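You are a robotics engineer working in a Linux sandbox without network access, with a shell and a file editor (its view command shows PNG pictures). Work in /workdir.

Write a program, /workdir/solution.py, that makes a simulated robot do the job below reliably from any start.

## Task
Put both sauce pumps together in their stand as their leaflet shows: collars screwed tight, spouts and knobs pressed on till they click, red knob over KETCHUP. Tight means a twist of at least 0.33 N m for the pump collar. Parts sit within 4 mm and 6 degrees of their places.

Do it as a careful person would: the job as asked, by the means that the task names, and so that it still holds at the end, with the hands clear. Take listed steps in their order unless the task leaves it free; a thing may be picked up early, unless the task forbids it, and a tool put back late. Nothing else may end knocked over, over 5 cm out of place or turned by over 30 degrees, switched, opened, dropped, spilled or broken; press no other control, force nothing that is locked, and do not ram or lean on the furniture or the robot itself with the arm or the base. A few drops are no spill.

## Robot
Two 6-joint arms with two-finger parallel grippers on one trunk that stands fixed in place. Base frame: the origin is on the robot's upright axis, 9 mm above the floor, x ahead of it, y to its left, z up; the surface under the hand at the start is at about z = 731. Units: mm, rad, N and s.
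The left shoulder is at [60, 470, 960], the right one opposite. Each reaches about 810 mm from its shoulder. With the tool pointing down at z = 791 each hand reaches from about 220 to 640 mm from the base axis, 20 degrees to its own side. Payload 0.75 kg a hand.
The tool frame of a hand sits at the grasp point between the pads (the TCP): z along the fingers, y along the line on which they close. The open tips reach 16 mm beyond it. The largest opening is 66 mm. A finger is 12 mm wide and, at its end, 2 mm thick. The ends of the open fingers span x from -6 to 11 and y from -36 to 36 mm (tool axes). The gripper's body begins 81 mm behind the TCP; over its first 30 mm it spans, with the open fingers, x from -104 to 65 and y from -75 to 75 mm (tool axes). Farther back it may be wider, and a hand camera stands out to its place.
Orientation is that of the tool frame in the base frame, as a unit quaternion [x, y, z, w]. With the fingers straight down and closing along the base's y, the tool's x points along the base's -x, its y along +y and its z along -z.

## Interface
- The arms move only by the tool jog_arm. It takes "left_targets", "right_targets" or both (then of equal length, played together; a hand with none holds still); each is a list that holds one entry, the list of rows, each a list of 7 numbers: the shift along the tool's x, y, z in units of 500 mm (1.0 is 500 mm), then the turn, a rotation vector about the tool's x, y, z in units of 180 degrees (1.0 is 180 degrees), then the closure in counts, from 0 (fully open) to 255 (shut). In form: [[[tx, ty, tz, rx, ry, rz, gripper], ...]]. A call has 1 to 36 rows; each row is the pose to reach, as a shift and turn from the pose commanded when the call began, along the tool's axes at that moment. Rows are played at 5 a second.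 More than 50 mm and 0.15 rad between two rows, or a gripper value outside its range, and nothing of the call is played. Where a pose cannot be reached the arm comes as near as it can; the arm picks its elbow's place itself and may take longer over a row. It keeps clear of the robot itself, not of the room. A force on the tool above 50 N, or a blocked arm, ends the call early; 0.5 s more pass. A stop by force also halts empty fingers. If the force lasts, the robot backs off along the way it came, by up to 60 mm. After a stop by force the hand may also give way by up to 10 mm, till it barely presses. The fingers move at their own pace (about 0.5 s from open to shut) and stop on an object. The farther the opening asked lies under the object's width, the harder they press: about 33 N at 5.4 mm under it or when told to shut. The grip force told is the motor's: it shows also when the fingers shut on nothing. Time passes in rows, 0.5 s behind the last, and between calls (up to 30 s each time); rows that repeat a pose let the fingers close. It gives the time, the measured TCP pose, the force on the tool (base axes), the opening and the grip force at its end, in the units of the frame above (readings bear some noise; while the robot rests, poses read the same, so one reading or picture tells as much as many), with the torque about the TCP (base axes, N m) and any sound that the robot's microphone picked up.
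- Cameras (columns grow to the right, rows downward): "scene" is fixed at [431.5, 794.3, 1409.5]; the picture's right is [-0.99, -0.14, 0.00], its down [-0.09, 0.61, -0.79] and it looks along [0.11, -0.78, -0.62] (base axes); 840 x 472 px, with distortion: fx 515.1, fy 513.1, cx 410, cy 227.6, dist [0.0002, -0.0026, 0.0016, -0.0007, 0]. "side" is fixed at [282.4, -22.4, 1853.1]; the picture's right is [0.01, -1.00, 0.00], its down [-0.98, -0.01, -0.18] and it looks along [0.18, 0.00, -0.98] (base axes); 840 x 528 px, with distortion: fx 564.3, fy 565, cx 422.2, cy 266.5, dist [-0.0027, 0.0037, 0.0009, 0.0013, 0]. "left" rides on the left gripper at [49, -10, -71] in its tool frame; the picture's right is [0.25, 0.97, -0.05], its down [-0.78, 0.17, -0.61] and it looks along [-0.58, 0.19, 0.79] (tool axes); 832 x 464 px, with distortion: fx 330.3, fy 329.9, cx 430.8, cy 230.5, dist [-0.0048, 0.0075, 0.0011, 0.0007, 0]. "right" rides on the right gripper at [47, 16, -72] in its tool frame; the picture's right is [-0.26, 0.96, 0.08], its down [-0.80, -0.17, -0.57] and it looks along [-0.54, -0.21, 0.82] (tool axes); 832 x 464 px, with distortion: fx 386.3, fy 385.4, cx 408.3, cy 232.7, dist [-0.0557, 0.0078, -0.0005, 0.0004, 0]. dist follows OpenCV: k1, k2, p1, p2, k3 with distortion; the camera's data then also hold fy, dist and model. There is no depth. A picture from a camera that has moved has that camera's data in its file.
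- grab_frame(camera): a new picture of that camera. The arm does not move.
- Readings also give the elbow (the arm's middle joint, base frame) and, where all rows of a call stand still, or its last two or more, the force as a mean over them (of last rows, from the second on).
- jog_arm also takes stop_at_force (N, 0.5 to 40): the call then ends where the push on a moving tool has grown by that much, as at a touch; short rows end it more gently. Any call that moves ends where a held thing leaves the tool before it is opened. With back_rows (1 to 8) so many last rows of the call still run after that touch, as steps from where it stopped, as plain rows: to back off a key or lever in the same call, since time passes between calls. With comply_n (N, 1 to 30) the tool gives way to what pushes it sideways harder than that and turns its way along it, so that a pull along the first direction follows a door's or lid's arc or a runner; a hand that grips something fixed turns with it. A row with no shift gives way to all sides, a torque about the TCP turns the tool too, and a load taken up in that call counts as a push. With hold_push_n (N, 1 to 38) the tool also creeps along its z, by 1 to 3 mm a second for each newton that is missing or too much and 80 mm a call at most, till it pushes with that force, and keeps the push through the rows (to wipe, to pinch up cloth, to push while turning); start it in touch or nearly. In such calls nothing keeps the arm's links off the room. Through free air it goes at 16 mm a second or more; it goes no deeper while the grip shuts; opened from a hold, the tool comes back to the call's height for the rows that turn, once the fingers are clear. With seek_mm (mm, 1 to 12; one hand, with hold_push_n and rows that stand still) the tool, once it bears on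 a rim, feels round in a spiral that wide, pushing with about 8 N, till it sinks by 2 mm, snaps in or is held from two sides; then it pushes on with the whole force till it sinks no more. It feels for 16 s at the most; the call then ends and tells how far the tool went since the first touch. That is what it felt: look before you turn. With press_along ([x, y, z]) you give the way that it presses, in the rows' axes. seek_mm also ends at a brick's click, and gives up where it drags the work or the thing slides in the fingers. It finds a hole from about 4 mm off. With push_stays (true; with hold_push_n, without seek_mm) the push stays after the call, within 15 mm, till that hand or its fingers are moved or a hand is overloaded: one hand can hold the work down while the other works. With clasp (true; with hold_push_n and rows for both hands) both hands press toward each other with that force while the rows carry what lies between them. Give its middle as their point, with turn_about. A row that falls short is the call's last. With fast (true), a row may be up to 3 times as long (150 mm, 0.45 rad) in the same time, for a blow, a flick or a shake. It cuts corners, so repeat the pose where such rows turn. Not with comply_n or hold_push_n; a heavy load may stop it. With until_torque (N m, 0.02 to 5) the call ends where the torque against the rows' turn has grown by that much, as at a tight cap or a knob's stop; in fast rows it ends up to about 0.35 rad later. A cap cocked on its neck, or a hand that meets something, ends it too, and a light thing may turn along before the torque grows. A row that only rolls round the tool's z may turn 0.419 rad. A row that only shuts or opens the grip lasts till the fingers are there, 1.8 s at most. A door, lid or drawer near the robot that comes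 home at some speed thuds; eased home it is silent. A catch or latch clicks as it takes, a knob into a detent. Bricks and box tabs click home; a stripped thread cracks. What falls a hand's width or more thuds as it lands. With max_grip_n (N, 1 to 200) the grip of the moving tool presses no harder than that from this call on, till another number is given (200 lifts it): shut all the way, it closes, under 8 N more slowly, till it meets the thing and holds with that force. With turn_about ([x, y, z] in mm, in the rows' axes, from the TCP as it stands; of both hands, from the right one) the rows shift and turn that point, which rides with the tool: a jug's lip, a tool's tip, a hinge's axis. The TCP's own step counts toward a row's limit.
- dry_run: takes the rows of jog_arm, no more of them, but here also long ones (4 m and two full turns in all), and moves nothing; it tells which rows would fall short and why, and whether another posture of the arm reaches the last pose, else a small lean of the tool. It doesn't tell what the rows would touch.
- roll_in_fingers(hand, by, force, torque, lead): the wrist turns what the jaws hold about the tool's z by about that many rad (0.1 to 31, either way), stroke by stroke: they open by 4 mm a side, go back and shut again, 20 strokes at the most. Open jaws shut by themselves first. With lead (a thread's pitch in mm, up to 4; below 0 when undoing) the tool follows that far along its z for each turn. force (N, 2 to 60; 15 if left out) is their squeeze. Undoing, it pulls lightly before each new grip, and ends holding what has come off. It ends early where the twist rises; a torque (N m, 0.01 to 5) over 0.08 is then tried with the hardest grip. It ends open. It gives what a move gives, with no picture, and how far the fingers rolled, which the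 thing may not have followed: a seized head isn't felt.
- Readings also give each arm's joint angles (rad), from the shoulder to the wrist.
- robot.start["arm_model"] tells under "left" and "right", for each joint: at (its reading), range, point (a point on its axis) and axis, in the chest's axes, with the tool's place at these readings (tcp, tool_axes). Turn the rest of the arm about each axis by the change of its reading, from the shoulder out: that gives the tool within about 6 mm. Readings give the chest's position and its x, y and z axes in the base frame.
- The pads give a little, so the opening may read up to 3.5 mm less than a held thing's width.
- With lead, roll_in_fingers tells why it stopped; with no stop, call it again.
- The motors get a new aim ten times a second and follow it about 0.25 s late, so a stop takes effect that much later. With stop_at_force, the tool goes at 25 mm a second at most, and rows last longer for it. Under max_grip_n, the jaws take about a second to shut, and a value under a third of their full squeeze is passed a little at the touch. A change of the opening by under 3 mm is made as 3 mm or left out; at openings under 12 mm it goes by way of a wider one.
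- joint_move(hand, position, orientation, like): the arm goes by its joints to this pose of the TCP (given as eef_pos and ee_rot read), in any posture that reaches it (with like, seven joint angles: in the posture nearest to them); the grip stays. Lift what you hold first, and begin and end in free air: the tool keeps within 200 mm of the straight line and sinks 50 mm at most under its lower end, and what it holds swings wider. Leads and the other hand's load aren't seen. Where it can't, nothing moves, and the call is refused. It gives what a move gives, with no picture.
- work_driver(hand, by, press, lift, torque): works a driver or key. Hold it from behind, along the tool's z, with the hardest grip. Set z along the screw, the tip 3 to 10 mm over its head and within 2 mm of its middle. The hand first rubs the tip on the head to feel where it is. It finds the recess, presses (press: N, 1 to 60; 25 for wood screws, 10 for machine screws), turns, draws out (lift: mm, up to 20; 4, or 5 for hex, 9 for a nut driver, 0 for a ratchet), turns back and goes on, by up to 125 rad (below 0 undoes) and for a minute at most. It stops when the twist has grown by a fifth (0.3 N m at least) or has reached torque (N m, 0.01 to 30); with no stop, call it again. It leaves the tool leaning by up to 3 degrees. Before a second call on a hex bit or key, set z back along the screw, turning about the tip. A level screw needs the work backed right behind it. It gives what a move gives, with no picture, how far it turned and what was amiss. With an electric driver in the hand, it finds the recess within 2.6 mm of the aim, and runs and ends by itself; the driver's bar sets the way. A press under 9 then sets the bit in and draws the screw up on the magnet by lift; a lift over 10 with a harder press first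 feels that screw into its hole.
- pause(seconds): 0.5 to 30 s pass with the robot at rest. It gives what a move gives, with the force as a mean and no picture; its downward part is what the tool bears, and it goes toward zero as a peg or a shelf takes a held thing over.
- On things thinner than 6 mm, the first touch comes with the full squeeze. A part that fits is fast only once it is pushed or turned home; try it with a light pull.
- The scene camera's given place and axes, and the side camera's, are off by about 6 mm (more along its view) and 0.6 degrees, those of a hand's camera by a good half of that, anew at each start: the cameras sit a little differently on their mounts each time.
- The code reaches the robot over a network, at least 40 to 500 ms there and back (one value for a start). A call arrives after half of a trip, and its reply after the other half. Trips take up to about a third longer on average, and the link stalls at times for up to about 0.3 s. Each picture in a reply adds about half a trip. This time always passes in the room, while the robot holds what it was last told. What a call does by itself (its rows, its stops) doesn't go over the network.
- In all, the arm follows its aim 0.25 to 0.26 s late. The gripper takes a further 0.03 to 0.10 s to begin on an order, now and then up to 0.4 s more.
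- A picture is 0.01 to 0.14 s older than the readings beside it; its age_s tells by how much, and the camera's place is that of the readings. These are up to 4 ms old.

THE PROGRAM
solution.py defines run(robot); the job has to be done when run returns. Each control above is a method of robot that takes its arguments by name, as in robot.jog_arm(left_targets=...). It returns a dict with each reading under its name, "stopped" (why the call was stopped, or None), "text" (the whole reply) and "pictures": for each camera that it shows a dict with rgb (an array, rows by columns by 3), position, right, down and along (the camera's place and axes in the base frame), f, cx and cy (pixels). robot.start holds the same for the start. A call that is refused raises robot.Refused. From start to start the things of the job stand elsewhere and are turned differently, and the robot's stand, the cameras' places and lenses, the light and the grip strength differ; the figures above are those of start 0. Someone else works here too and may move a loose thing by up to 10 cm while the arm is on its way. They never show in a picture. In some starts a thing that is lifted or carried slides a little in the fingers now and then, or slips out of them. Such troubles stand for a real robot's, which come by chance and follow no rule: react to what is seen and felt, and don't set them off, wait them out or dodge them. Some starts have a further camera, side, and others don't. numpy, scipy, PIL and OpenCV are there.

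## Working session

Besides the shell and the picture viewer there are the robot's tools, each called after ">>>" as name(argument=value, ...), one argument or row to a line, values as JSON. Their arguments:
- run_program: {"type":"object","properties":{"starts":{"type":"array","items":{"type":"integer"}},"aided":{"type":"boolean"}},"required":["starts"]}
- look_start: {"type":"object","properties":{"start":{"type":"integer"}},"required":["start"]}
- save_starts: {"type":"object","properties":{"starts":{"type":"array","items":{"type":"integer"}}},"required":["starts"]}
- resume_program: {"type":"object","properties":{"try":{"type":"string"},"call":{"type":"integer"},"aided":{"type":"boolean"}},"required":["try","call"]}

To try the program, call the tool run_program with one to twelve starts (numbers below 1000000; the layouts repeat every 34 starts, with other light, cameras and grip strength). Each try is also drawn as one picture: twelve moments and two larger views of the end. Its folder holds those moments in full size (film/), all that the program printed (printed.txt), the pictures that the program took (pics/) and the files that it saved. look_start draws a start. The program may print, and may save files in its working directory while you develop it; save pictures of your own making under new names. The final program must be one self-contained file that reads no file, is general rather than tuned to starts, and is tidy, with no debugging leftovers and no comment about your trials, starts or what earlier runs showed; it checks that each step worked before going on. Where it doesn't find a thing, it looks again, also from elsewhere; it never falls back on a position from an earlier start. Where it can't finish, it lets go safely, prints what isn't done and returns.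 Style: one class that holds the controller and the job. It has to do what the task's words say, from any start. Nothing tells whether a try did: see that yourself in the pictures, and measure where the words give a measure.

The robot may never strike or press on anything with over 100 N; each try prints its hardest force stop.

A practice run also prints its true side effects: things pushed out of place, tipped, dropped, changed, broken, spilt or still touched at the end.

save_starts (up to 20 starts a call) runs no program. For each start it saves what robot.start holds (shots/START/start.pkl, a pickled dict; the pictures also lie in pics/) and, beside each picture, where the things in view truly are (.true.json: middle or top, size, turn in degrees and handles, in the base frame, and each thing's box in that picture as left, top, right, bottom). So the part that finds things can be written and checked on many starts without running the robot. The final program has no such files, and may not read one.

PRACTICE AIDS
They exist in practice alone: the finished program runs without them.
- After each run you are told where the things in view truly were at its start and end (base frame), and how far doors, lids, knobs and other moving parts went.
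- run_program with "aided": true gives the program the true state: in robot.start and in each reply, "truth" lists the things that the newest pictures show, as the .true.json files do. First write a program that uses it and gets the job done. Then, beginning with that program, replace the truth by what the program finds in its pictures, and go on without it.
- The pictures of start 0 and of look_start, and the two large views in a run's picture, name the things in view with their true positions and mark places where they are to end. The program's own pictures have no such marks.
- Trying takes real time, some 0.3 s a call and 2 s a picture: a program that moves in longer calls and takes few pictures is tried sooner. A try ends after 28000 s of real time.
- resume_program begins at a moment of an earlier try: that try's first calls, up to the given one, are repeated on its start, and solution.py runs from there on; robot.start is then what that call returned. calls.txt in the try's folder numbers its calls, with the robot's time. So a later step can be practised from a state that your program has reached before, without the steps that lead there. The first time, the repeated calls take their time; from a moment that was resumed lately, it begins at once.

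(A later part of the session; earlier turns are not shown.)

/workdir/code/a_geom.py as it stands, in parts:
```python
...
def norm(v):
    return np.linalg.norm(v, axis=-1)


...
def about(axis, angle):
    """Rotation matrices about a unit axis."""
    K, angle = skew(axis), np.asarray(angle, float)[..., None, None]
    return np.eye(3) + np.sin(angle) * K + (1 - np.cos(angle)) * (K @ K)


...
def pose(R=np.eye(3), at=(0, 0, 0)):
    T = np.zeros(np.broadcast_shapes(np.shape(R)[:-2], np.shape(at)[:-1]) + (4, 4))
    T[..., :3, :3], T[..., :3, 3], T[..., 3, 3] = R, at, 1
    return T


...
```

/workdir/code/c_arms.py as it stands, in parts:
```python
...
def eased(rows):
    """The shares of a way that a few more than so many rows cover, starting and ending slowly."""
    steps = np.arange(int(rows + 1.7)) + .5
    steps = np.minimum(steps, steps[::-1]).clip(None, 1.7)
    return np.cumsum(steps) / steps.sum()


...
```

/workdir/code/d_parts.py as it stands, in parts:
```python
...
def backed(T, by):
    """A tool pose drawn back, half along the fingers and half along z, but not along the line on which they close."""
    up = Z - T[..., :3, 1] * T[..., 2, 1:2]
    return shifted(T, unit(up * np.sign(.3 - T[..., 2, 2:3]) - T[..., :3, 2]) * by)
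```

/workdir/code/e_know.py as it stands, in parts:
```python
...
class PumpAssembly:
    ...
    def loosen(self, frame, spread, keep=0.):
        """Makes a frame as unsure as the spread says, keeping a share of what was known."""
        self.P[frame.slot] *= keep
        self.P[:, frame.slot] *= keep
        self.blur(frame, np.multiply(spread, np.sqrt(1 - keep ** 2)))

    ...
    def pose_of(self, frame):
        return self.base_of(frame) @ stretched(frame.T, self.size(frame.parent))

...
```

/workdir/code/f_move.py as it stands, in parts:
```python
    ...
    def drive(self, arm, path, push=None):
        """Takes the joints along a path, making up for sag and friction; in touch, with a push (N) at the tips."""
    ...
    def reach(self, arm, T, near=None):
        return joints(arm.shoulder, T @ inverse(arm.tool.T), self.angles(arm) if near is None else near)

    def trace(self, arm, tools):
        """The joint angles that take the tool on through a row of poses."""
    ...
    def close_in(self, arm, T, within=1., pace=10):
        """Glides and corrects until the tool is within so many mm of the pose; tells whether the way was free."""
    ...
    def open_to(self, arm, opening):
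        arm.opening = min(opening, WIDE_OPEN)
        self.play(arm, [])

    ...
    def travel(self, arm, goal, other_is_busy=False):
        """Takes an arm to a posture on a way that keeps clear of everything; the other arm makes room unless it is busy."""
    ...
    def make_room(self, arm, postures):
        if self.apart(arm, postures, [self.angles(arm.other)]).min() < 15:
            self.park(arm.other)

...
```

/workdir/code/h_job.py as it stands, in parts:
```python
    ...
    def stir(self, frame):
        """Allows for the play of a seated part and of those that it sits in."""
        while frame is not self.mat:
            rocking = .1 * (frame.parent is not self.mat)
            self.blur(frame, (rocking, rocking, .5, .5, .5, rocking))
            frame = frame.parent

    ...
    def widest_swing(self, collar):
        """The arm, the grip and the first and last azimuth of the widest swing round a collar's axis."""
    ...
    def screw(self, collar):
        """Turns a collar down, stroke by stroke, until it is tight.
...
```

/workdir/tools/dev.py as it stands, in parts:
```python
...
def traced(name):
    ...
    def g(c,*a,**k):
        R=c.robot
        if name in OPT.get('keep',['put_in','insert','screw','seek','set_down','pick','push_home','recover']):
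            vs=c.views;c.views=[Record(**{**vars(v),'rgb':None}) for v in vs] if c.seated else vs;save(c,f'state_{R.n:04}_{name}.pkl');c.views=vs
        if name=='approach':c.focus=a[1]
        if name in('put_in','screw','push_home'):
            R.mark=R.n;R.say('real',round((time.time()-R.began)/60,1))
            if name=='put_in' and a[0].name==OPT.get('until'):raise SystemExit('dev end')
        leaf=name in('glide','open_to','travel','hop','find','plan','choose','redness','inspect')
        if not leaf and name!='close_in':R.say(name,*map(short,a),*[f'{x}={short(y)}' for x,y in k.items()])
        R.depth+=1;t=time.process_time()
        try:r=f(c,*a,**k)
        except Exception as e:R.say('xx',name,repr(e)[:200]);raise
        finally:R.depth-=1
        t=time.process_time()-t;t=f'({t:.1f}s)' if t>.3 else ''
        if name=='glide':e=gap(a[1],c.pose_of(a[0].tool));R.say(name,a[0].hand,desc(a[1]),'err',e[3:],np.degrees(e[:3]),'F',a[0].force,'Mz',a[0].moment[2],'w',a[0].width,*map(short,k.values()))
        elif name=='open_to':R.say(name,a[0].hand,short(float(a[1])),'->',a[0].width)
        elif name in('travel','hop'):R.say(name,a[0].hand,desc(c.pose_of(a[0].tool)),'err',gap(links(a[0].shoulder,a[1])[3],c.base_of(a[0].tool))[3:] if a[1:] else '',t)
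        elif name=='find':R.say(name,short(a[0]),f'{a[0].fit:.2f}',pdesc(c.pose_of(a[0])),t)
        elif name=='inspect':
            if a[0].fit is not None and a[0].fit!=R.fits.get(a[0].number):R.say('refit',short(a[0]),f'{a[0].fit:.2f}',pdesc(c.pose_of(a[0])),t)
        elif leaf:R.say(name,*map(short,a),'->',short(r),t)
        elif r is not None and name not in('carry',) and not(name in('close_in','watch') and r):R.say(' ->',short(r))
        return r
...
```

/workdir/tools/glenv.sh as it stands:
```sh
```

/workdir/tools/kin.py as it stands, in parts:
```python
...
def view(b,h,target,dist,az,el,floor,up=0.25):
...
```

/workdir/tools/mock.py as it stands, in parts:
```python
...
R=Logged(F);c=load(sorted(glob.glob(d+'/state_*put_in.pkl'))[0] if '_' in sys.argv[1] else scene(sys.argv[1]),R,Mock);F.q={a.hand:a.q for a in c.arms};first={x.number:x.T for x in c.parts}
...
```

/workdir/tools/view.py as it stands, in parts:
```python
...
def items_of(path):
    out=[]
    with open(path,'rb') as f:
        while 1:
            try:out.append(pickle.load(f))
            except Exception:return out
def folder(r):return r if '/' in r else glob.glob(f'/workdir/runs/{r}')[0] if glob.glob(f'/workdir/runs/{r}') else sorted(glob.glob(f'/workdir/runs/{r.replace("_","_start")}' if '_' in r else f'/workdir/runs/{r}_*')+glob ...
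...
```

```bash
cd /workdir && . tools/env.sh; cat > /tmp/s.py <<'E'
from dev import *
import view,re
for d in sorted(glob.glob('runs/028_*')+glob.glob('runs/029_*')+glob.glob('runs/030_*')):
    T=[l for l in open(d+'/trace.txt')];C={x[0]:x for x in view.items_of(d+'/calls.pkl')}
    for f in sorted(glob.glob(d+'/state_*screw.pkl'))[:2]:
        n=int(f.split('state_')[1][:4]);sw=[l for l in T if n<int(l.split()[0])<n+32 and re.search('sweep -\d\d+ ',l)]
        E=np.array([[float(x) for x in l.split('[')[-1].strip(']\n').split()] for l in sw]);m=int(sw[0].split()[0]);h='left' if 'left_targets' in C[m][2] else 'right'
        g=[l for l in T if n<int(l.split()[0])<m and 'glide' in l][-1];q=[np.degrees(np.delete(C[k][3][h+'_joint angles'],2)).round().astype(int) for k in(m-1,m)]
        print(d[-3:],h[0],sw[0].split()[3],re.search(r' t\d+',g)[0],*q[0][1:],'|',*q[1][1:],'| rows',len(C[m][2][h+'_targets'][0]),'dt',round(C[m][3]['time']-C[m-1][3]['time'],1),'xy',E[:,1:3].mean(0),'z',E[:,3].min(),E[:,3].max())
E
python /tmp/s.py 2>&1 | grep -v Warn | sed -E 's/ +/ /g' | sort -k2,2 -k4,4 | cut -c1-130
```

```text
 n=int(f.split('state_')[1][:4]);sw=[l for l in T if n<int(l.split()[0])<n+32 and re.search('sweep -\d\d+ ',l)]
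200 l -140 t20 58 31 -20 86 78 | 58 30 18 86 -74 | rows 25 dt 7.0 xy [-0.9 -0.8] z -3.2 -0.6
233 l -140 t20 56 38 -19 82 81 | 56 38 19 82 -74 | rows 25 dt 6.5 xy [0.4 0.8] z -1.2 0.2
182 l -124 t35 60 32 -36 75 75 | 61 30 32 76 -77 | rows 23 dt 6.0 xy [-0.8 -1.7] z -2.3 1.3
193 l -84 t35 63 28 -26 69 52 | 65 25 31 70 -58 | rows 17 dt 4.7 xy [0.6 0.5] z -5.6 0.1
215 l -92 t35 60 32 -29 69 58 | 60 32 32 69 -64 | rows 18 dt 5.0 xy [-1.6 -1.1] z -3.0 0.2
220 l -116 t35 59 34 -34 77 71 | 59 35 33 77 -75 | rows 22 dt 5.8 xy [-2.8 -2.2] z -2.9 -0.5
223 l -140 t35 62 28 -37 84 79 | 62 28 33 83 -86 | rows 25 dt 6.7 xy [-1.7 -0.8] z -7.3 -1.9
202 l -80 t40 61 33 -32 65 60 | 58 39 34 59 -57 | rows 16 dt 4.7 xy [ 0.2 -0.4] z -1.7 0.6
176 l -76 t45 65 25 -40 67 66 | 52 49 36 47 -54 | rows 16 dt 4.4 xy [0.1 0.5] z -6.0 0.2
214 l -76 t45 64 27 -42 60 64 | 58 41 34 48 -55 | rows 16 dt 4.5 xy [-2.1 -0.9] z -9.0 -2.1
233 l -76 t45 64 31 -43 70 78 | 46 66 38 32 -50 | rows 16 dt 5.0 xy [0.7 1.2] z -2.4 0.7
173 l -52 t50 66 29 -40 46 57 | 61 39 34 37 -45 | rows 12 dt 3.9 xy [0.1 1.3] z -4.0 0.2
177 l -72 t50 65 30 -48 60 75 | 51 56 43 34 -57 | rows 15 dt 4.8 xy [-0.6 0.2] z -4.0 -0.5
191 l -68 t50 63 34 -45 53 60 | 63 34 39 53 -61 | rows 15 dt 5.0 xy [ 0.1 -0. ] z -2.5 -0.1
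204 l -60 t50 64 34 -44 48 56 | 64 34 36 47 -56 | rows 13 dt 3.9 xy [-0.7 -0.5] z -1.2 0.8
226 l -64 t50 64 34 -43 54 62 | 56 49 43 39 -61 | rows 14 dt 4.3 xy [-0.3 -0.3] z -1.3 1.0
232 l -72 t50 63 34 -43 60 68 | 54 51 50 44 -65 | rows 15 dt 4.6 xy [-1.2 -1.3] z -1.4 0.6
206 r -140 t20 51 46 18 80 -79 | 51 46 -22 79 80 | rows 25 dt 6.5 xy [ 0.1 -0.4] z -1.7 -0.7
209 r -140 t20 56 34 17 86 -75 | 57 34 -22 86 78 | rows 25 dt 6.4 xy [ 1.5 -3.7] z -3.1 -1.2
176 r -108 t35 62 25 33 77 -59 | 61 29 -31 75 74 | rows 21 dt 5.8 xy [ 1.1 -1.9] z -7.7 0.2
182 r -100 t35 60 32 32 69 -62 | 61 31 -30 69 66 | rows 19 dt 5.2 xy [0.3 0. ] z -4.7 -0.5
187 r -108 t35 60 31 35 73 -71 | 60 32 -30 72 65 | rows 21 dt 5.6 xy [ 1.7 -2.4] z -5.8 1.7
191 r -88 t35 65 22 29 71 -58 | 61 30 -29 66 56 | rows 18 dt 5.0 xy [-1.3 0.9] z -4.2 0.7
193 r -128 t35 60 35 32 75 -75 | 65 25 -37 81 81 | rows 24 dt 6.3 xy [ 1.3 -1.6] z -5.1 -0.3
202 r -124 t35 61 31 32 75 -77 | 62 30 -36 76 75 | rows 23 dt 6.2 xy [ 1.6 -2.4] z -6.3 -1.5
204 r -100 t35 61 32 31 69 -63 | 62 30 -32 70 67 | rows 19 dt 5.0 xy [-0.6 -1.3] z -2.4 -1.1
215 r -92 t35 63 27 28 70 -57 | 62 30 -32 68 61 | rows 18 dt 5.2 xy [ 1.3 -2.7] z -7.6 1.0
218 r -132 t35 61 32 39 79 -80 | 61 31 -30 79 80 | rows 24 dt 6.4 xy [ 0.7 -2.2] z -2.9 -0.3
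226 r -96 t35 61 33 28 66 -59 | 64 26 -33 72 66 | rows 19 dt 5.2 xy [-0.1 -1.2] z -3.5 -0.6
206 r -84 t40 45 63 29 41 -49 | 64 27 -41 76 74 | rows 17 dt 4.9 xy [ 1.5 -1.2] z -1.3 -0.0
187 r -60 t45 58 40 34 45 -49 | 64 28 -32 55 50 | rows 13 dt 4.4 xy [ 1.7 -1.6] z -0.2 1.8
209 r -96 t45 45 65 42 43 -67 | 64 28 -47 78 82 | rows 19 dt 5.2 xy [ 0.7 -0.7] z -2.0 -0.9
218 r -76 t45 51 54 44 41 -60 | 62 33 -37 61 68 | rows 16 dt 5.1 xy [-0.6 0.3] z -2.1 0.3
232 r -84 t45 58 42 38 52 -63 | 65 28 -43 63 67 | rows 17 dt 5.0 xy [ 0.9 -1.2] z -2.0 0.3
173 r -72 t50 61 38 45 49 -61 | 64 32 -42 55 65 | rows 15 dt 4.6 xy [ 0.8 -0.8] z -1.2 0.9
177 r -84 t50 53 53 46 43 -71 | 67 25 -49 66 69 | rows 17 dt 4.7 xy [ 0.7 -0.1] z -1.2 0.8
200 r -76 t50 52 53 47 38 -62 | 64 31 -45 59 72 | rows 16 dt 5.2 xy [-0.8 0.6] z -3.3 -1.3
214 r -76 t50 56 46 45 46 -66 | 63 32 -46 58 66 | rows 16 dt 5.0 xy [ 0.8 -0.2] z -1.7 0.4
220 r -68 t50 56 46 49 43 -63 | 62 35 -39 53 62 | rows 15 dt 4.5 xy [ 1. -1.2] z -2.2 0.7
223 r -80 t50 54 51 42 46 -68 | 63 33 -53 62 72 | rows 16 dt 4.9 xy [0.5 0.3] z -1.2 0.4
```

```bash
cd /workdir && . tools/env.sh; cat > /tmp/s.py <<'E'
from dev import *
import view,re
for r,a,b in(('030_215',595,640),('029_191',568,625),('030_214',660,720),('029_176',546,585),('030_223',602,635)):
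    d=view.folder(r);T=[l for l in open(d+'/trace.txt')];C={x[0]:x for x in view.items_of(d+'/calls.pkl')};s=r
    for l in T:
        m=int(l.split()[0]) if l.split()[0].isdigit() else 0
        if a<m<b and re.search(r'sweep -\d\d+ ',l):
            h='left' if 'left_targets' in C[m][2] else 'right';ex=[C[k][3]['time']-C[k-1][3]['time']-.2*len(C[k][2][h+'_targets'][0]) for k in(m-1,m)]
            s+=f" | {l.split()[4]} {ex[0]:.1f} {ex[1]:.1f} z{float(l.strip(']'+chr(10)).split()[-1]):.0f}"
    print(s)
C={x[0]:x for x in view.items_of(view.folder('030_215')+'/calls.pkl')}
print(np.array(C[597][2]['right_targets'][0])*[500,500,500,180,180,180,1]);print(C[597][3]['text'][:900])
E
python /tmp/s.py; head -c 1500 runs/030_start215/calls.txt | tail -c 400; grep "^ *597" runs/030_start215/calls.txt | cut -c1-300
```

```text
arm
58 125.7 s jog_arm
59 125.9 s grab_frame
60 126.3 s grab_frame
61 128.6 s jog_arm
62 129.8 s jog_arm
63 130.0 s grab_frame
64 130.4 s grab_frame
65 132.8 s jog_arm
66 133.0 s grab_frame
67 133.4 s grab_frame
68 138.8 s jog_arm
69 139.1 s grab_frame
70 139.5 s grab_frame
71 141.5 s jog_arm
72 142.7 s jog_arm
73 143.8 s jog_arm
74 144.1 s grab_frame
75 144.5 s grab_frame
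76 146.8 s jog_arm
77 14597 1094.4 s jog_armTraceback (most recent call last):
  File "/tmp/s.py", line 8, in <module>
    h='left' if 'left_targets' in C[m][2] else 'right';ex=[C[k][3]['time']-C[k-1][3]['time']-.2*len(C[k][2][h+'_targets'][0]) for k in(m-1,m)]
                                                                           ~~~~~~~~~^^^^^^^^
KeyError: 'time'
```

```bash
cd /workdir && . tools/env.sh; sed -i "s/C\[k-1\]\[3\]\['time'\]/C[k-1][3].get('time',C[k-2][3].get('time'))/" /tmp/s.py; python /tmp/s.py
```

```text
030_215 | 12 0.8 1.6 z-8 | 12 2.0 1.6 z-1 | 24 1.8 1.2 z-0 | 24 1.6 1.2 z-0 | 24 1.8 1.4 z0 | 24 1.9 1.2 z-1 | 24 1.8 1.2 z1 | 24 1.7 1.6 z-0 | 24 1.6 1.2 z-2 | 12 2.1 2.0 z-6 | 24 1.9 1.2 z-3 | 12 3.2 1.8 z-5 | 12 1.9 1.8 z-4 | 12 1.9 2.1 z-1 | 12 1.9 1.4 z-1
029_191 | 12 0.8 1.4 z-2 | 12 2.2 1.4 z-4 | 12 1.6 1.4 z1 | 24 3.9 0.9 z-3 | 24 1.6 1.0 z-1 | 24 3.7 0.9 z-2 | 24 4.1 0.9 z-2 | 24 2.4 1.0 z-2 | 24 2.4 1.0 z-0 | 24 2.1 1.0 z-11 | 24 1.5 1.1 z-3 | 24 1.6 1.3 z-2 | 12 1.4 2.0 z-1 | 12 1.6 1.2 z-2 | 12 1.6 1.3 z-7 | 12 1.6 1.4 z1 | 24 2.5 1.0 z-0 | 12 4.3 1.3 z-7 | 12 1.6 1.4 z-2
030_214 | 12 0.6 1.8 z0 | 12 1.5 1.4 z0 | 12 1.6 1.8 z0 | 12 1.7 1.4 z0 | 12 1.8 1.4 z0 | 12 1.8 1.6 z-2 | 12 2.2 1.2 z-0 | 12 1.7 1.5 z0 | 12 1.5 1.5 z-1 | 12 2.1 1.7 z1 | 12 2.1 1.3 z0 | 12 2.1 1.5 z-0 | 12 2.3 1.4 z-1 | 12 2.2 1.2 z-0 | 12 2.2 1.5 z-0 | 12 2.1 1.4 z0 | 12 0.9 1.9 z-0
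029_176 | 12 0.6 1.6 z-1 | 12 1.3 1.2 z0 | 12 1.2 1.4 z0 | 12 1.4 1.9 z-8 | 12 1.1 1.9 z-1 | 12 1.3 1.3 z-1 | 12 1.3 1.4 z-0 | 12 1.2 1.9 z-0 | 12 1.3 2.3 z-0 | 12 1.0 1.2 z-1 | 12 0.6 1.4 z-1
030_223 | 12 0.9 1.7 z-3 | 12 2.4 1.7 z-5 | 12 2.3 2.0 z-6 | 12 2.5 1.6 z-4 | 12 2.4 2.3 z-3 | 12 2.4 1.6 z-7 | 12 2.3 2.3 z-5 | 12 2.2 1.6 z-2 | 12 2.3 1.8 z-2 | 12 2.3 1.8 z-2 | 12 2.1 1.6 z-2
[[  0.    0.    0.    0.    0.    0.  255. ]
 [  0.    0.    0.    0.    0.    0.  255. ]
 [ -7.8   3.2  -7.    1.6  -0.1   1.1 255. ]
 [ -7.8   3.5  -7.1   5.   -0.3   5.9 255. ]
 [ -8.1   3.9  -7.3   8.9  -0.5  11.5 255. ]
 [ -8.5   4.3  -7.5  12.7  -0.7  17.  255. ]
 [ -9.    4.6  -7.7  16.6  -1.   22.5 255. ]
 [ -9.8   5.   -7.9  20.4  -1.2  28.1 255. ]
 [-10.6   5.3  -8.1  24.2  -1.5  33.6 255. ]
 [-11.4   5.6  -8.2  27.9  -1.7  39.2 255. ]
 [ -4.    5.8   3.9  31.5  -0.7  45.  255. ]
 [ -4.6   5.9   3.7  35.4  -0.9  50.6 255. ]
 [ -5.    5.9   3.5  39.4  -1.1  56.2 255. ]
 [ -5.3   5.9   3.2  43.3  -1.2  61.9 255. ]
 [ -5.5   5.7   2.8  47.4  -1.4  67.5 255. ]
 [ -5.4   5.7   2.3  51.   -1.5  72.6 255. ]
 [ -5.3   5.7   2.1  52.2  -1.6  74.3 255. ]
 [ -5.3   5.7   2.1  52.2  -1.6  74.3 255. ]]
time: 1094.4
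left_eef_pos: [355.4, 438.3, 1096.3]
left_ee_rot: [0.064, 0.979, -0.016, 0.191]
left_contact_force: [4.2, -1.0, 2.6]
left_moment: [-0.04, -0.08, -0.09]
left_gripper_width: 65.8
left_grasp_force: 0.0
left_joint angles: [0.091, -0.45, 0.0, 1.936, 0.024, 1.271, -0.044]
left_elbow: [-16.9, 477.0, 1256.1]
right_eef_pos: [578.1, -48.9, 879.0]
right_ee_rot: [0.057, 0.948, -0.022, 0.312]
right_contact_force: [-7.8, -9.7, -1.7]
right_moment: [-0.06, -0.01, 0.15]
right_gripper_width: 46.2
right_grasp_force: 9.7
right_joint angles: [0.829, 1.079, 0.0, 0.525, -0.55, 1.194, 1.063]
right_elbow: [258.1, -254.2, 1049.0]
right joints allow a turn about the tool's z of: [1.92, -4.014]
chest position: [0.1, 0.0, 960.0]
chest axes: [[1.0, 0.0, 0.0], [0.0, 1.0, 0.0], [0.0, 0.0, 1.0]]
```

```bash
cd /workdir && . tools/env.sh
cat > tools/x_screw.py <<'E'
self=c;collar=[p for p in c.parts if p.shape=='collar' and p.bay and not p.home][0]
swing, pivot = self.widest_swing(collar), self.pose_of(collar)[:3, 3]
arm, first, last = swing.arm, swing.first, swing.last
def tool_at(azimuth):return pose(about(Z, azimuth), pivot) @ swing.grip
def lid():
    t=[t for t in R.truth or [] if 'lid' in t['name']]
    t=min(t,key=lambda t:norm(np.array(t['centre'])-pivot)) if t else None
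    return t and (t['centre'],t['yaw'],t['tilt'])
def sweep(start,end,squeeze=0,pace=.115,push=2,tag=''):
    arm.opening, arm.squeeze = 0 if squeeze else 58 * self.scale, squeeze or FULL_SQUEEZE
    self.drive(arm, self.trace(arm, tool_at(start + (end - start) * eased(abs(end - start) / pace))), -push * Z if squeeze else None)
    R.say('X',tag,round((end - start) / DEG), squeeze,push, arm.force, arm.width, gap(tool_at(end), self.pose_of(arm.tool)) / ([DEG]*3 + [1] * 3),lid())
def shut(s):arm.squeeze=s;self.open_to(arm,0);R.say('X shut',gap(tool_at(first), self.pose_of(arm.tool))[3:])
def look():
    self.stir(collar.parent);self.loosen(collar, (1, 1, 0, .5, .5, 1.2));self.look(arm.hand);pivot[2] = self.pose_of(collar)[2, 3];R.say('X h',round(collar.T[2,3]-12.3,1),collar.parent.fit)
arm.opening, arm.jaws = 58 * self.scale, np.array([[58, 48.6]])
middle = (first+last)/2
self.make_room(arm, self.reach(arm, tool_at(np.linspace(first, last, 5)), BENT)[0])
self.travel(arm, self.reach(arm, backed(tool_at(middle), 30), BENT)[0])
self.look(arm.hand);pivot=self.pose_of(collar)[:3, 3]
self.close_in(arm, tool_at(middle), 1.3)
az=np.linspace(first,last,5)
sweep(middle,first)
for a,b in zip(az,az[1:]):sweep(a,b,tag='free')
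for s,p in((12,2),(200,8)):
    sweep(last,first);shut(s)
    for a,b in zip(az,az[1:]):sweep(a,b,s,push=p,tag='quarter')
    look()
for s,p,pace in((200,8,.115),(200,8,.115),(12,2,.06),(12,2,.06),(12,2,.115),(12,2,.115)):
    sweep(last,first);shut(s);sweep(first,last,s,pace,p,tag=f'pace{pace}');look()
for _ in range(3):
    sweep(last,first);sweep(first,middle,12,tag='noshut');look();sweep(middle,last)
E
echo '{"minutes":40,"patience":220,"states":["030_start215/state_0591_screw.pkl"],"script":"tools/x_screw.py"}' > dev.json; grep -E "^(589|59[0-3]) " runs/030_start215/calls.txt; tr_ 030_215 559 559; grep " 591 " runs/030_start215/trace.txt | head -1 | cut -c1-60
```

```text
589 1076.4 s jog_arm
590 1076.7 s grab_frame
591 1077.0 s grab_frame
592 1081.5 s jog_arm
593 1083.8 s jog_arm
559 REFUSED joint_move it found no way there; nothing moved
559 xx hop Refused('it found no way there; nothing moved')
 591 1076.4      look right left stand 0.85 col35:0.89 (0.6s
```

>>> resume_program(
  try="030_start215",
  call=591,
  aided=true,
)

```text
start 215: the program ran to its end; ended at 1241 s after 59 calls; force stops 0; side effects: none; picture: runs/031_start215/film.png
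truly, at the start (base frame, mm): drip pan middle [364.0, 297.0, 755.0], turned -102.0 degrees; drip grate middle [398.0, -85.0, 752.0], turned 97.0 degrees; pump barrel middle [521.0, 196.0, 795.0], turned -167.0 degrees; valve ball middle [502.0, 383.0, 757.0], turned -150.0 degrees; pump spring middle [538.0, 292.0, 773.0], turned 12.0 degrees; pump plunger middle [434.0, 242.0, 784.0], turned -1.0 degrees; sauce jar middle [610.0, 193.0, 793.0], turned 76.0 degrees; pump lid middle [607.0, 330.0, 761.0], turned 97.0 degrees; pump barrel middle [467.0, -151.0, 795.0], turned 91.0 degrees; valve ball middle [413.0, -262.0, 757.0], turned 84.0 degrees; pump spring middle [562.0, -132.0, 773.0], turned -9.0 degrees; pump plunger middle [495.0, -342.0, 784.0], turned 164.0 degrees; sauce jar middle [640.0, -186.0, 793.0], turned -106.0 degrees; pump lid middle [651.0, -310.0, 761.0], turned 90.0 degrees; pump collar middle [471.0, 164.0, 762.0], turned -137.0 degrees; pump spout middle [493.0, 333.0, 756.0], turned 7.0 degrees
truly, at the end (base frame, mm): drip pan middle [472.0, -6.0, 763.0], turned -86.0 degrees; drip grate middle [473.0, -8.0, 768.0], turned 94.0 degrees; pump barrel middle [575.0, 51.0, 827.0], turned 148.0 degrees; valve ball middle [575.0, 51.0, 795.0], turned -153.0 degrees; pump spring middle [575.0, 51.0, 813.0], turned 40.0 degrees; pump plunger middle [574.0, 52.0, 872.0], turned -69.0 degrees; sauce jar middle [558.0, 52.0, 801.0], turned 92.0 degrees; pump lid middle [557.0, 52.0, 851.0], turned -89.0 degrees; pump barrel middle [579.0, -53.0, 827.0], turned 64.0 degrees; valve ball middle [579.0, -53.0, 795.0], turned 59.0 degrees; pump spring middle [579.0, -54.0, 813.0], turned -47.0 degrees; pump plunger middle [579.0, -54.0, 873.0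], turned 133.0 degrees; sauce jar middle [564.0, -53.0, 801.0], turned -86.0 degrees; pump lid middle [563.0, -55.0, 851.0], turned -86.0 degrees; pump collar middle [575.0, 52.0, 864.0], turned -14.0 degrees; pump spout middle [493.0, 333.0, 756.0], turned 7.0 degrees
calls 650 time 1241 cpu 8 seated 16
```

```bash
cd /workdir; d=$(ls -d runs/031*); echo $d; grep " X\|xx\|!!\|Error" $d/trace.txt | sed -E 's/ +/ /g;s/\[ /[/g' | cut -c1-170
```

```text
runs/031_start215
 596 1089.8 X 46 0 2 [-10.3 -5.8 0.5] 55.9 [0.2 0.1 -0.1 -1.1 0.7 0.6] ([565.0, -53.0, 851.0], -86.0, 0)
 597 1091.8 X free -23 0 2 [11.9 7.8 -1.5] 55.9 [-0.2 -0.1 0.5 0.8 0.5 -0.6] ([565.0, -53.0, 851.0], -86.0, 0)
 598 1093.7 X free -23 0 2 [11. 7.9 -2.7] 55.9 [-0.1 -0. 0.2 1.5 -1.3 -0.9] ([565.0, -53.0, 851.0], -86.0, 0)
 599 1095.7 X free -23 0 2 [-8.6 -7.1 1.9] 55.9 [-0.1 -0.1 0.2 1.2 -1.2 0.2] ([565.0, -53.0, 851.0], -86.0, 0)
 600 1097.9 X free -23 0 2 [-2.2 -4.1 1. ] 55.9 [-0.2 -0.1 -0. 0.4 -0.5 1.2] ([565.0, -53.0, 851.0], -86.0, 0)
 601 1101.8 X 92 0 2 [-13.1 -7.9 -0.4] 55.9 [0.3 0.5 -0.1 -2.3 1.6 0.1] ([565.0, -53.0, 851.0], -86.0, 0)
 602 1103.8 X shut [-0.7 1.9 0.4]
 603 1105.7 X quarter -23 12 2 [10.4 7. 0.8] 46.2 [0.1 0.1 0.2 -0.3 1. -0. ] ([565.0, -53.0, 851.0], -88.0, 0)
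 604 1107.7 X quarter -23 12 2 [10.9 8. -0.6] 46.2 [0.2 -0.2 -0. 0.1 0.7 -0.4] ([565.0, -53.0, 851.0], -88.0, 0)
 605 1109.7 X quarter -23 12 2 [-7.9 -8.3 2.6] 46.2 [-0.2 -0. 0.1 0. 0.4 -0.5] ([564.0, -53.0, 851.0], -88.0, 0)
 606 1111.7 X quarter -23 12 2 [-8.1 -9.1 0.2] 46.2 [-0. 0.1 0.1 0.1 -0.3 -0.8] ([564.0, -53.0, 851.0], -88.0, 0)
 607 1111.7 X h 9.6 0.9397590361445783
 608 1117.1 X 92 0 2 [-12.9 -7.3 -0.4] 55.3 [0. 0.1 0.1 -1.3 1.3 1. ] ([564.0, -53.0, 851.0], -88.0, 0)
 609 1119.1 X shut [-0.5 1.5 -2.8]
 610 1121.1 X quarter -23 200 8 [10.2 6.7 5. ] 45.7 [-0.2 0.3 -0. -1.6 0.3 -3.4] ([563.0, -54.0, 851.0], -86.0, 0)
 611 1123.1 X quarter -23 200 8 [8.8 5.6 4.7] 45.7 [-0.2 0.4 -0. -1.5 -0.1 -3.3] ([563.0, -54.0, 851.0], -86.0, 0)
 612 1125.0 X quarter -23 200 8 [-7.4 -7.3 8. ] 45.7 [-0.2 0.8 -0.2 -0.7 -0.3 -3.9] ([563.0, -54.0, 851.0], -86.0, 0)
 613 1127.0 X quarter -23 200 8 [-7.5 -9. 7. ] 45.7 [-0.1 0.3 0. -0.2 -0.9 -3.9] ([563.0, -54.0, 851.0], -86.0, 0)
 614 1127.0 X h 8.9 0.9484536082474226
 615 1133.4 X 92 0 2 [-1.6 -1. 1.2] 55.8 [-0.1 -0. -0.1 -0.7 1.5 0.6] ([564.0, -54.0, 851.0], -86.0, 0)
 616 1134.8 X shut [-0. 2. 0.7]
 617 1138.7 X pace0.115 -92 200 8 [-7.3 -9.8 8.4] 45.1 [-0.2 0.2 -0.1 0.1 -1.2 -0.9] ([563.0, -54.0, 851.0], -86.0, 0)
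 618 1138.7 X h 7.9 0.9534883720930233
 619 1145.0 X 92 0 2 [-13.1 -8.5 -0.7] 55.9 [0.2 0.2 -0.2 -0.8 -0.4 -0.4] ([563.0, -54.0, 851.0], -86.0, 0)
 620 1146.3 X shut [0.3 0.8 -0.4]
 621 1150.3 X pace0.115 -92 200 8 [-6.8 -8.1 8.6] 44.9 [-0.2 -0.1 0.1 0.4 -0.4 -1.8] ([565.0, -53.0, 851.0], -87.0, 0)
 622 1150.3 X h 7.2 0.9292929292929293
 623 1156.7 X 92 0 2 [-5.9 -2.9 1.5] 55.8 [0.1 0.3 0.1 -1.3 0.3 -1. ] ([565.0, -53.0, 851.0], -87.0, 0)
 624 1158.7 X shut [-1. -0.5 -6.3]
 625 1165.3 X pace0.06 -92 12 2 [-8.6 -10.2 0.7] 44.9 [-0.5 0.3 0.1 -1.6 -0.6 -6.5] ([564.0, -54.0, 852.0], -87.0, 1)
 626 1165.3 X h 7.0 0.7478260869565218
 627 1170.7 X 92 0 2 [-13.3 -7.3 0.1] 55.9 [0. 0.2 0. -0.8 0.6 -0.5] ([564.0, -54.0, 851.0], -87.0, 0)
 628 1173.0 X shut [-0.8 0.2 -3.8]
 629 1179.8 X pace0.06 -92 12 2 [0.2 -1.7 0.5] 44.9 [-0.2 0.3 0. -0.3 -0.5 -5.9] ([564.0, -53.0, 851.0], -87.0, 0)
 630 1179.8 X h 5.9 0.9626168224299065
 631 1185.2 X 92 0 2 [-3.3 -2. 0.9] 55.9 [-0.1 0.1 -0.1 0.3 0.1 0.1] ([564.0, -54.0, 851.0], -87.0, 0)
 632 1187.1 X shut [-0.2 0.5 -0.2]
 633 1191.6 X pace0.115 -92 12 2 [-8.2 -10.4 1.7] 45.1 [-0.3 0.1 -0.2 0.1 -0.9 -1.3] ([565.0, -54.0, 851.0], -87.0, 0)
 634 1191.6 X h 5.0 0.9789473684210527
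 635 1197.0 X 92 0 2 [-13.1 -7.4 1.7] 55.9 [-0.1 0.3 0.1 -0.8 -0.7 -0.4] ([565.0, -54.0, 851.0], -87.0, 0)
 636 1199.0 X shut [-0.6 -0.5 -3.8]
 637 1203.2 X pace0.115 -92 12 2 [1.6 1. 2.4] 45.2 [-0.3 0.4 0.3 -0.8 -0.7 -5. ] ([564.0, -54.0, 851.0], -86.0, 0)
 638 1203.2 X h 4.2 0.9357798165137615
 639 1208.8 X 92 0 2 [-11.9 -6.3 1.2] 55.3 [0. -0.1 -0.1 -0.9 0.1 -0.6] ([565.0, -53.0, 851.0], -86.0, 0)
 640 1213.1 X noshut -46 12 2 [9.1 7.5 0.7] 45.1 [-0.1 0. 0.1 0.2 -0.4 -0.6] ([565.0, -54.0, 851.0], -86.0, 0)
 641 1213.1 X h 3.7 0.9659090909090909
 642 1216.9 X -46 0 2 [-4.7 -5.9 1. ] 56.1 [-0.4 -0.1 -0. 1.1 -2. -0.5] ([565.0, -54.0, 851.0], -86.0, 0)
 643 1220.9 X 92 0 2 [-4.7 -2.6 0.7] 56.1 [0.1 0.3 -0. -1.5 1.3 -1.6] ([565.0, -54.0, 851.0], -86.0, 0)
 644 1224.6 X noshut -46 12 2 [6.5 4.4 -1.2] 46.1 [-0.3 0.6 0.2 -1.8 -0.4 -5.2] ([563.0, -55.0, 851.0], -86.0, 0)
 645 1224.6 X h 3.4 0.9207920792079208
 646 1228.8 X -46 0 2 [-9.4 -11.6 0.7] 56.1 [-0.3 0.1 0. 0.7 -2.9 -0.5] ([563.0, -55.0, 851.0], -86.0, 0)
 647 1232.7 X 92 0 2 [4.9 4. 0.3] 56.1 [0. 0.3 0. -1.6 1.7 -3. ] ([563.0, -55.0, 851.0], -86.0, 0)
 648 1236.5 X noshut -46 12 2 [13.2 9.8 -0.8] 45.2 [-0.5 0.8 0.2 -1.2 0.2 -6.6] ([562.0, -55.0, 852.0], -86.0, 0)
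 649 1236.5 X h 3.4 0.875
 650 1240.6 X -46 0 2 [-9.3 -11.3 -0.2] 55.3 [-0.3 -0. 0. 0.8 -1.2 0.1] ([563.0, -55.0, 851.0], -86.0, 0)
```

```bash
cd /workdir && . tools/env.sh; cat > /tmp/s.py <<'E'
from dev import *
import view,re,collections
S=collections.defaultdict(list)
for d in sorted(glob.glob('runs/029_*')+glob.glob('runs/030_*')):
    C=[x for x in view.items_of(d+'/calls.pkl') if 'time' in x[3]];ix={x[0]:i for i,x in enumerate(C)}
    for l in open(d+'/trace.txt'):
        w=l.split()
        if len(w)>4 and w[2]=='pick':kind=w[4].split('#')[0]
        if len(w)>3 and w[2]=='push_home':kind='push '+w[3].split('#')[0]
        if len(w)>4 and w[2]=='open_to':
            i=ix[int(w[0])];h=w[3];S[kind+(' shut' if w[4]=='0.00' else ' open')].append(np.subtract(C[i][3][h+'_eef_pos'],C[i-1][3][h+'_eef_pos']))
for k,v in sorted(S.items(),key=lambda x:x[0][::-1]):v=np.array(v);print(k,len(v),'z',np.percentile(v[:,2],[0,10,50,90,100]),'xy',np.percentile(norm(v[:,:2]),[50,90,100]))
E
python /tmp/s.py | sed -E 's/ +/ /g'
```

```text
knob open 33 z [-2.6 -1.5 -0.1 1.1 1.7] xy [0.7 1.5 2.5]
push knob open 29 z [-0.2 -0. 0.3 0.7 1.5] xy [0.6 1.5 2.1]
lid open 60 z [-3. -1.8 -0.1 0.4 1.7] xy [0.7 1.6 3.2]
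grate open 20 z [-1.6 -0. 1.6 2.3 2.6] xy [0.9 1.3 2.3]
spring open 33 z [-7.3 -3.6 -0.8 0.4 0.6] xy [0.7 1.3 2.3]
barrel open 39 z [-4.2 -2.7 -0.9 0. 0.2] xy [0.4 1.2 2.1]
ball open 50 z [-1.8 -0.5 0.1 0.8 5.2] xy [0.6 1.1 2.5]
pan open 22 z [-2.1 -0.5 0. 0.5 1.4] xy [0.8 2.1 6. ]
jar open 41 z [-2.9 -2. -0.5 0.2 0.6] xy [0.5 0.9 1.5]
collar open 74 z [-7.3 -3.4 -0.8 0.2 1. ] xy [1. 2.2 6.6]
plunger open 33 z [-2.8 -1.5 0. 1.9 5.6] xy [0.6 2.5 4.4]
spout open 58 z [-5.9 -1.7 0. 0.5 0.9] xy [0.4 1.6 3.1]
push spout open 34 z [-5.4 -0.5 0.4 1.1 1.8] xy [0.4 1.3 2. ]
knob shut 33 z [-0.5 -0.2 0.2 0.5 0.7] xy [1.1 2. 2.6]
push knob shut 29 z [-18.4 -16.5 -13.9 -0.4 0.1] xy [4.1 6.9 7.9]
lid shut 60 z [-1.9 -0.5 0. 0.4 1.2] xy [0.7 1.4 2.1]
grate shut 20 z [-0.7 -0.2 0. 0.3 0.4] xy [0.3 1. 1.1]
spring shut 33 z [-0.6 -0.5 -0.1 0.3 0.8] xy [0.5 1.2 1.4]
barrel shut 39 z [-1. -0.2 0.1 0.5 0.8] xy [0.9 1.3 1.6]
ball shut 47 z [-1.4 -0.8 0. 0.1 0.4] xy [0.5 1.4 2.4]
pan shut 22 z [-0.4 -0.4 -0.1 0.2 0.7] xy [0.4 1.2 1.4]
jar shut 41 z [-0.9 -0.2 0.2 0.7 1. ] xy [0.6 1.7 2. ]
collar shut 36 z [-0.9 -0.2 0.1 0.7 1. ] xy [0.8 2. 2.3]
plunger shut 33 z [-0.7 -0.2 0.1 0.7 1.3] xy [0.8 1.7 2.2]
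spout shut 58 z [-1.3 -0.5 -0.1 0.1 1.1] xy [0.5 1.2 4. ]
push spout shut 34 z [-0.4 -0.1 0.4 1.6 4. ] xy [0.6 1.3 9.3]
```

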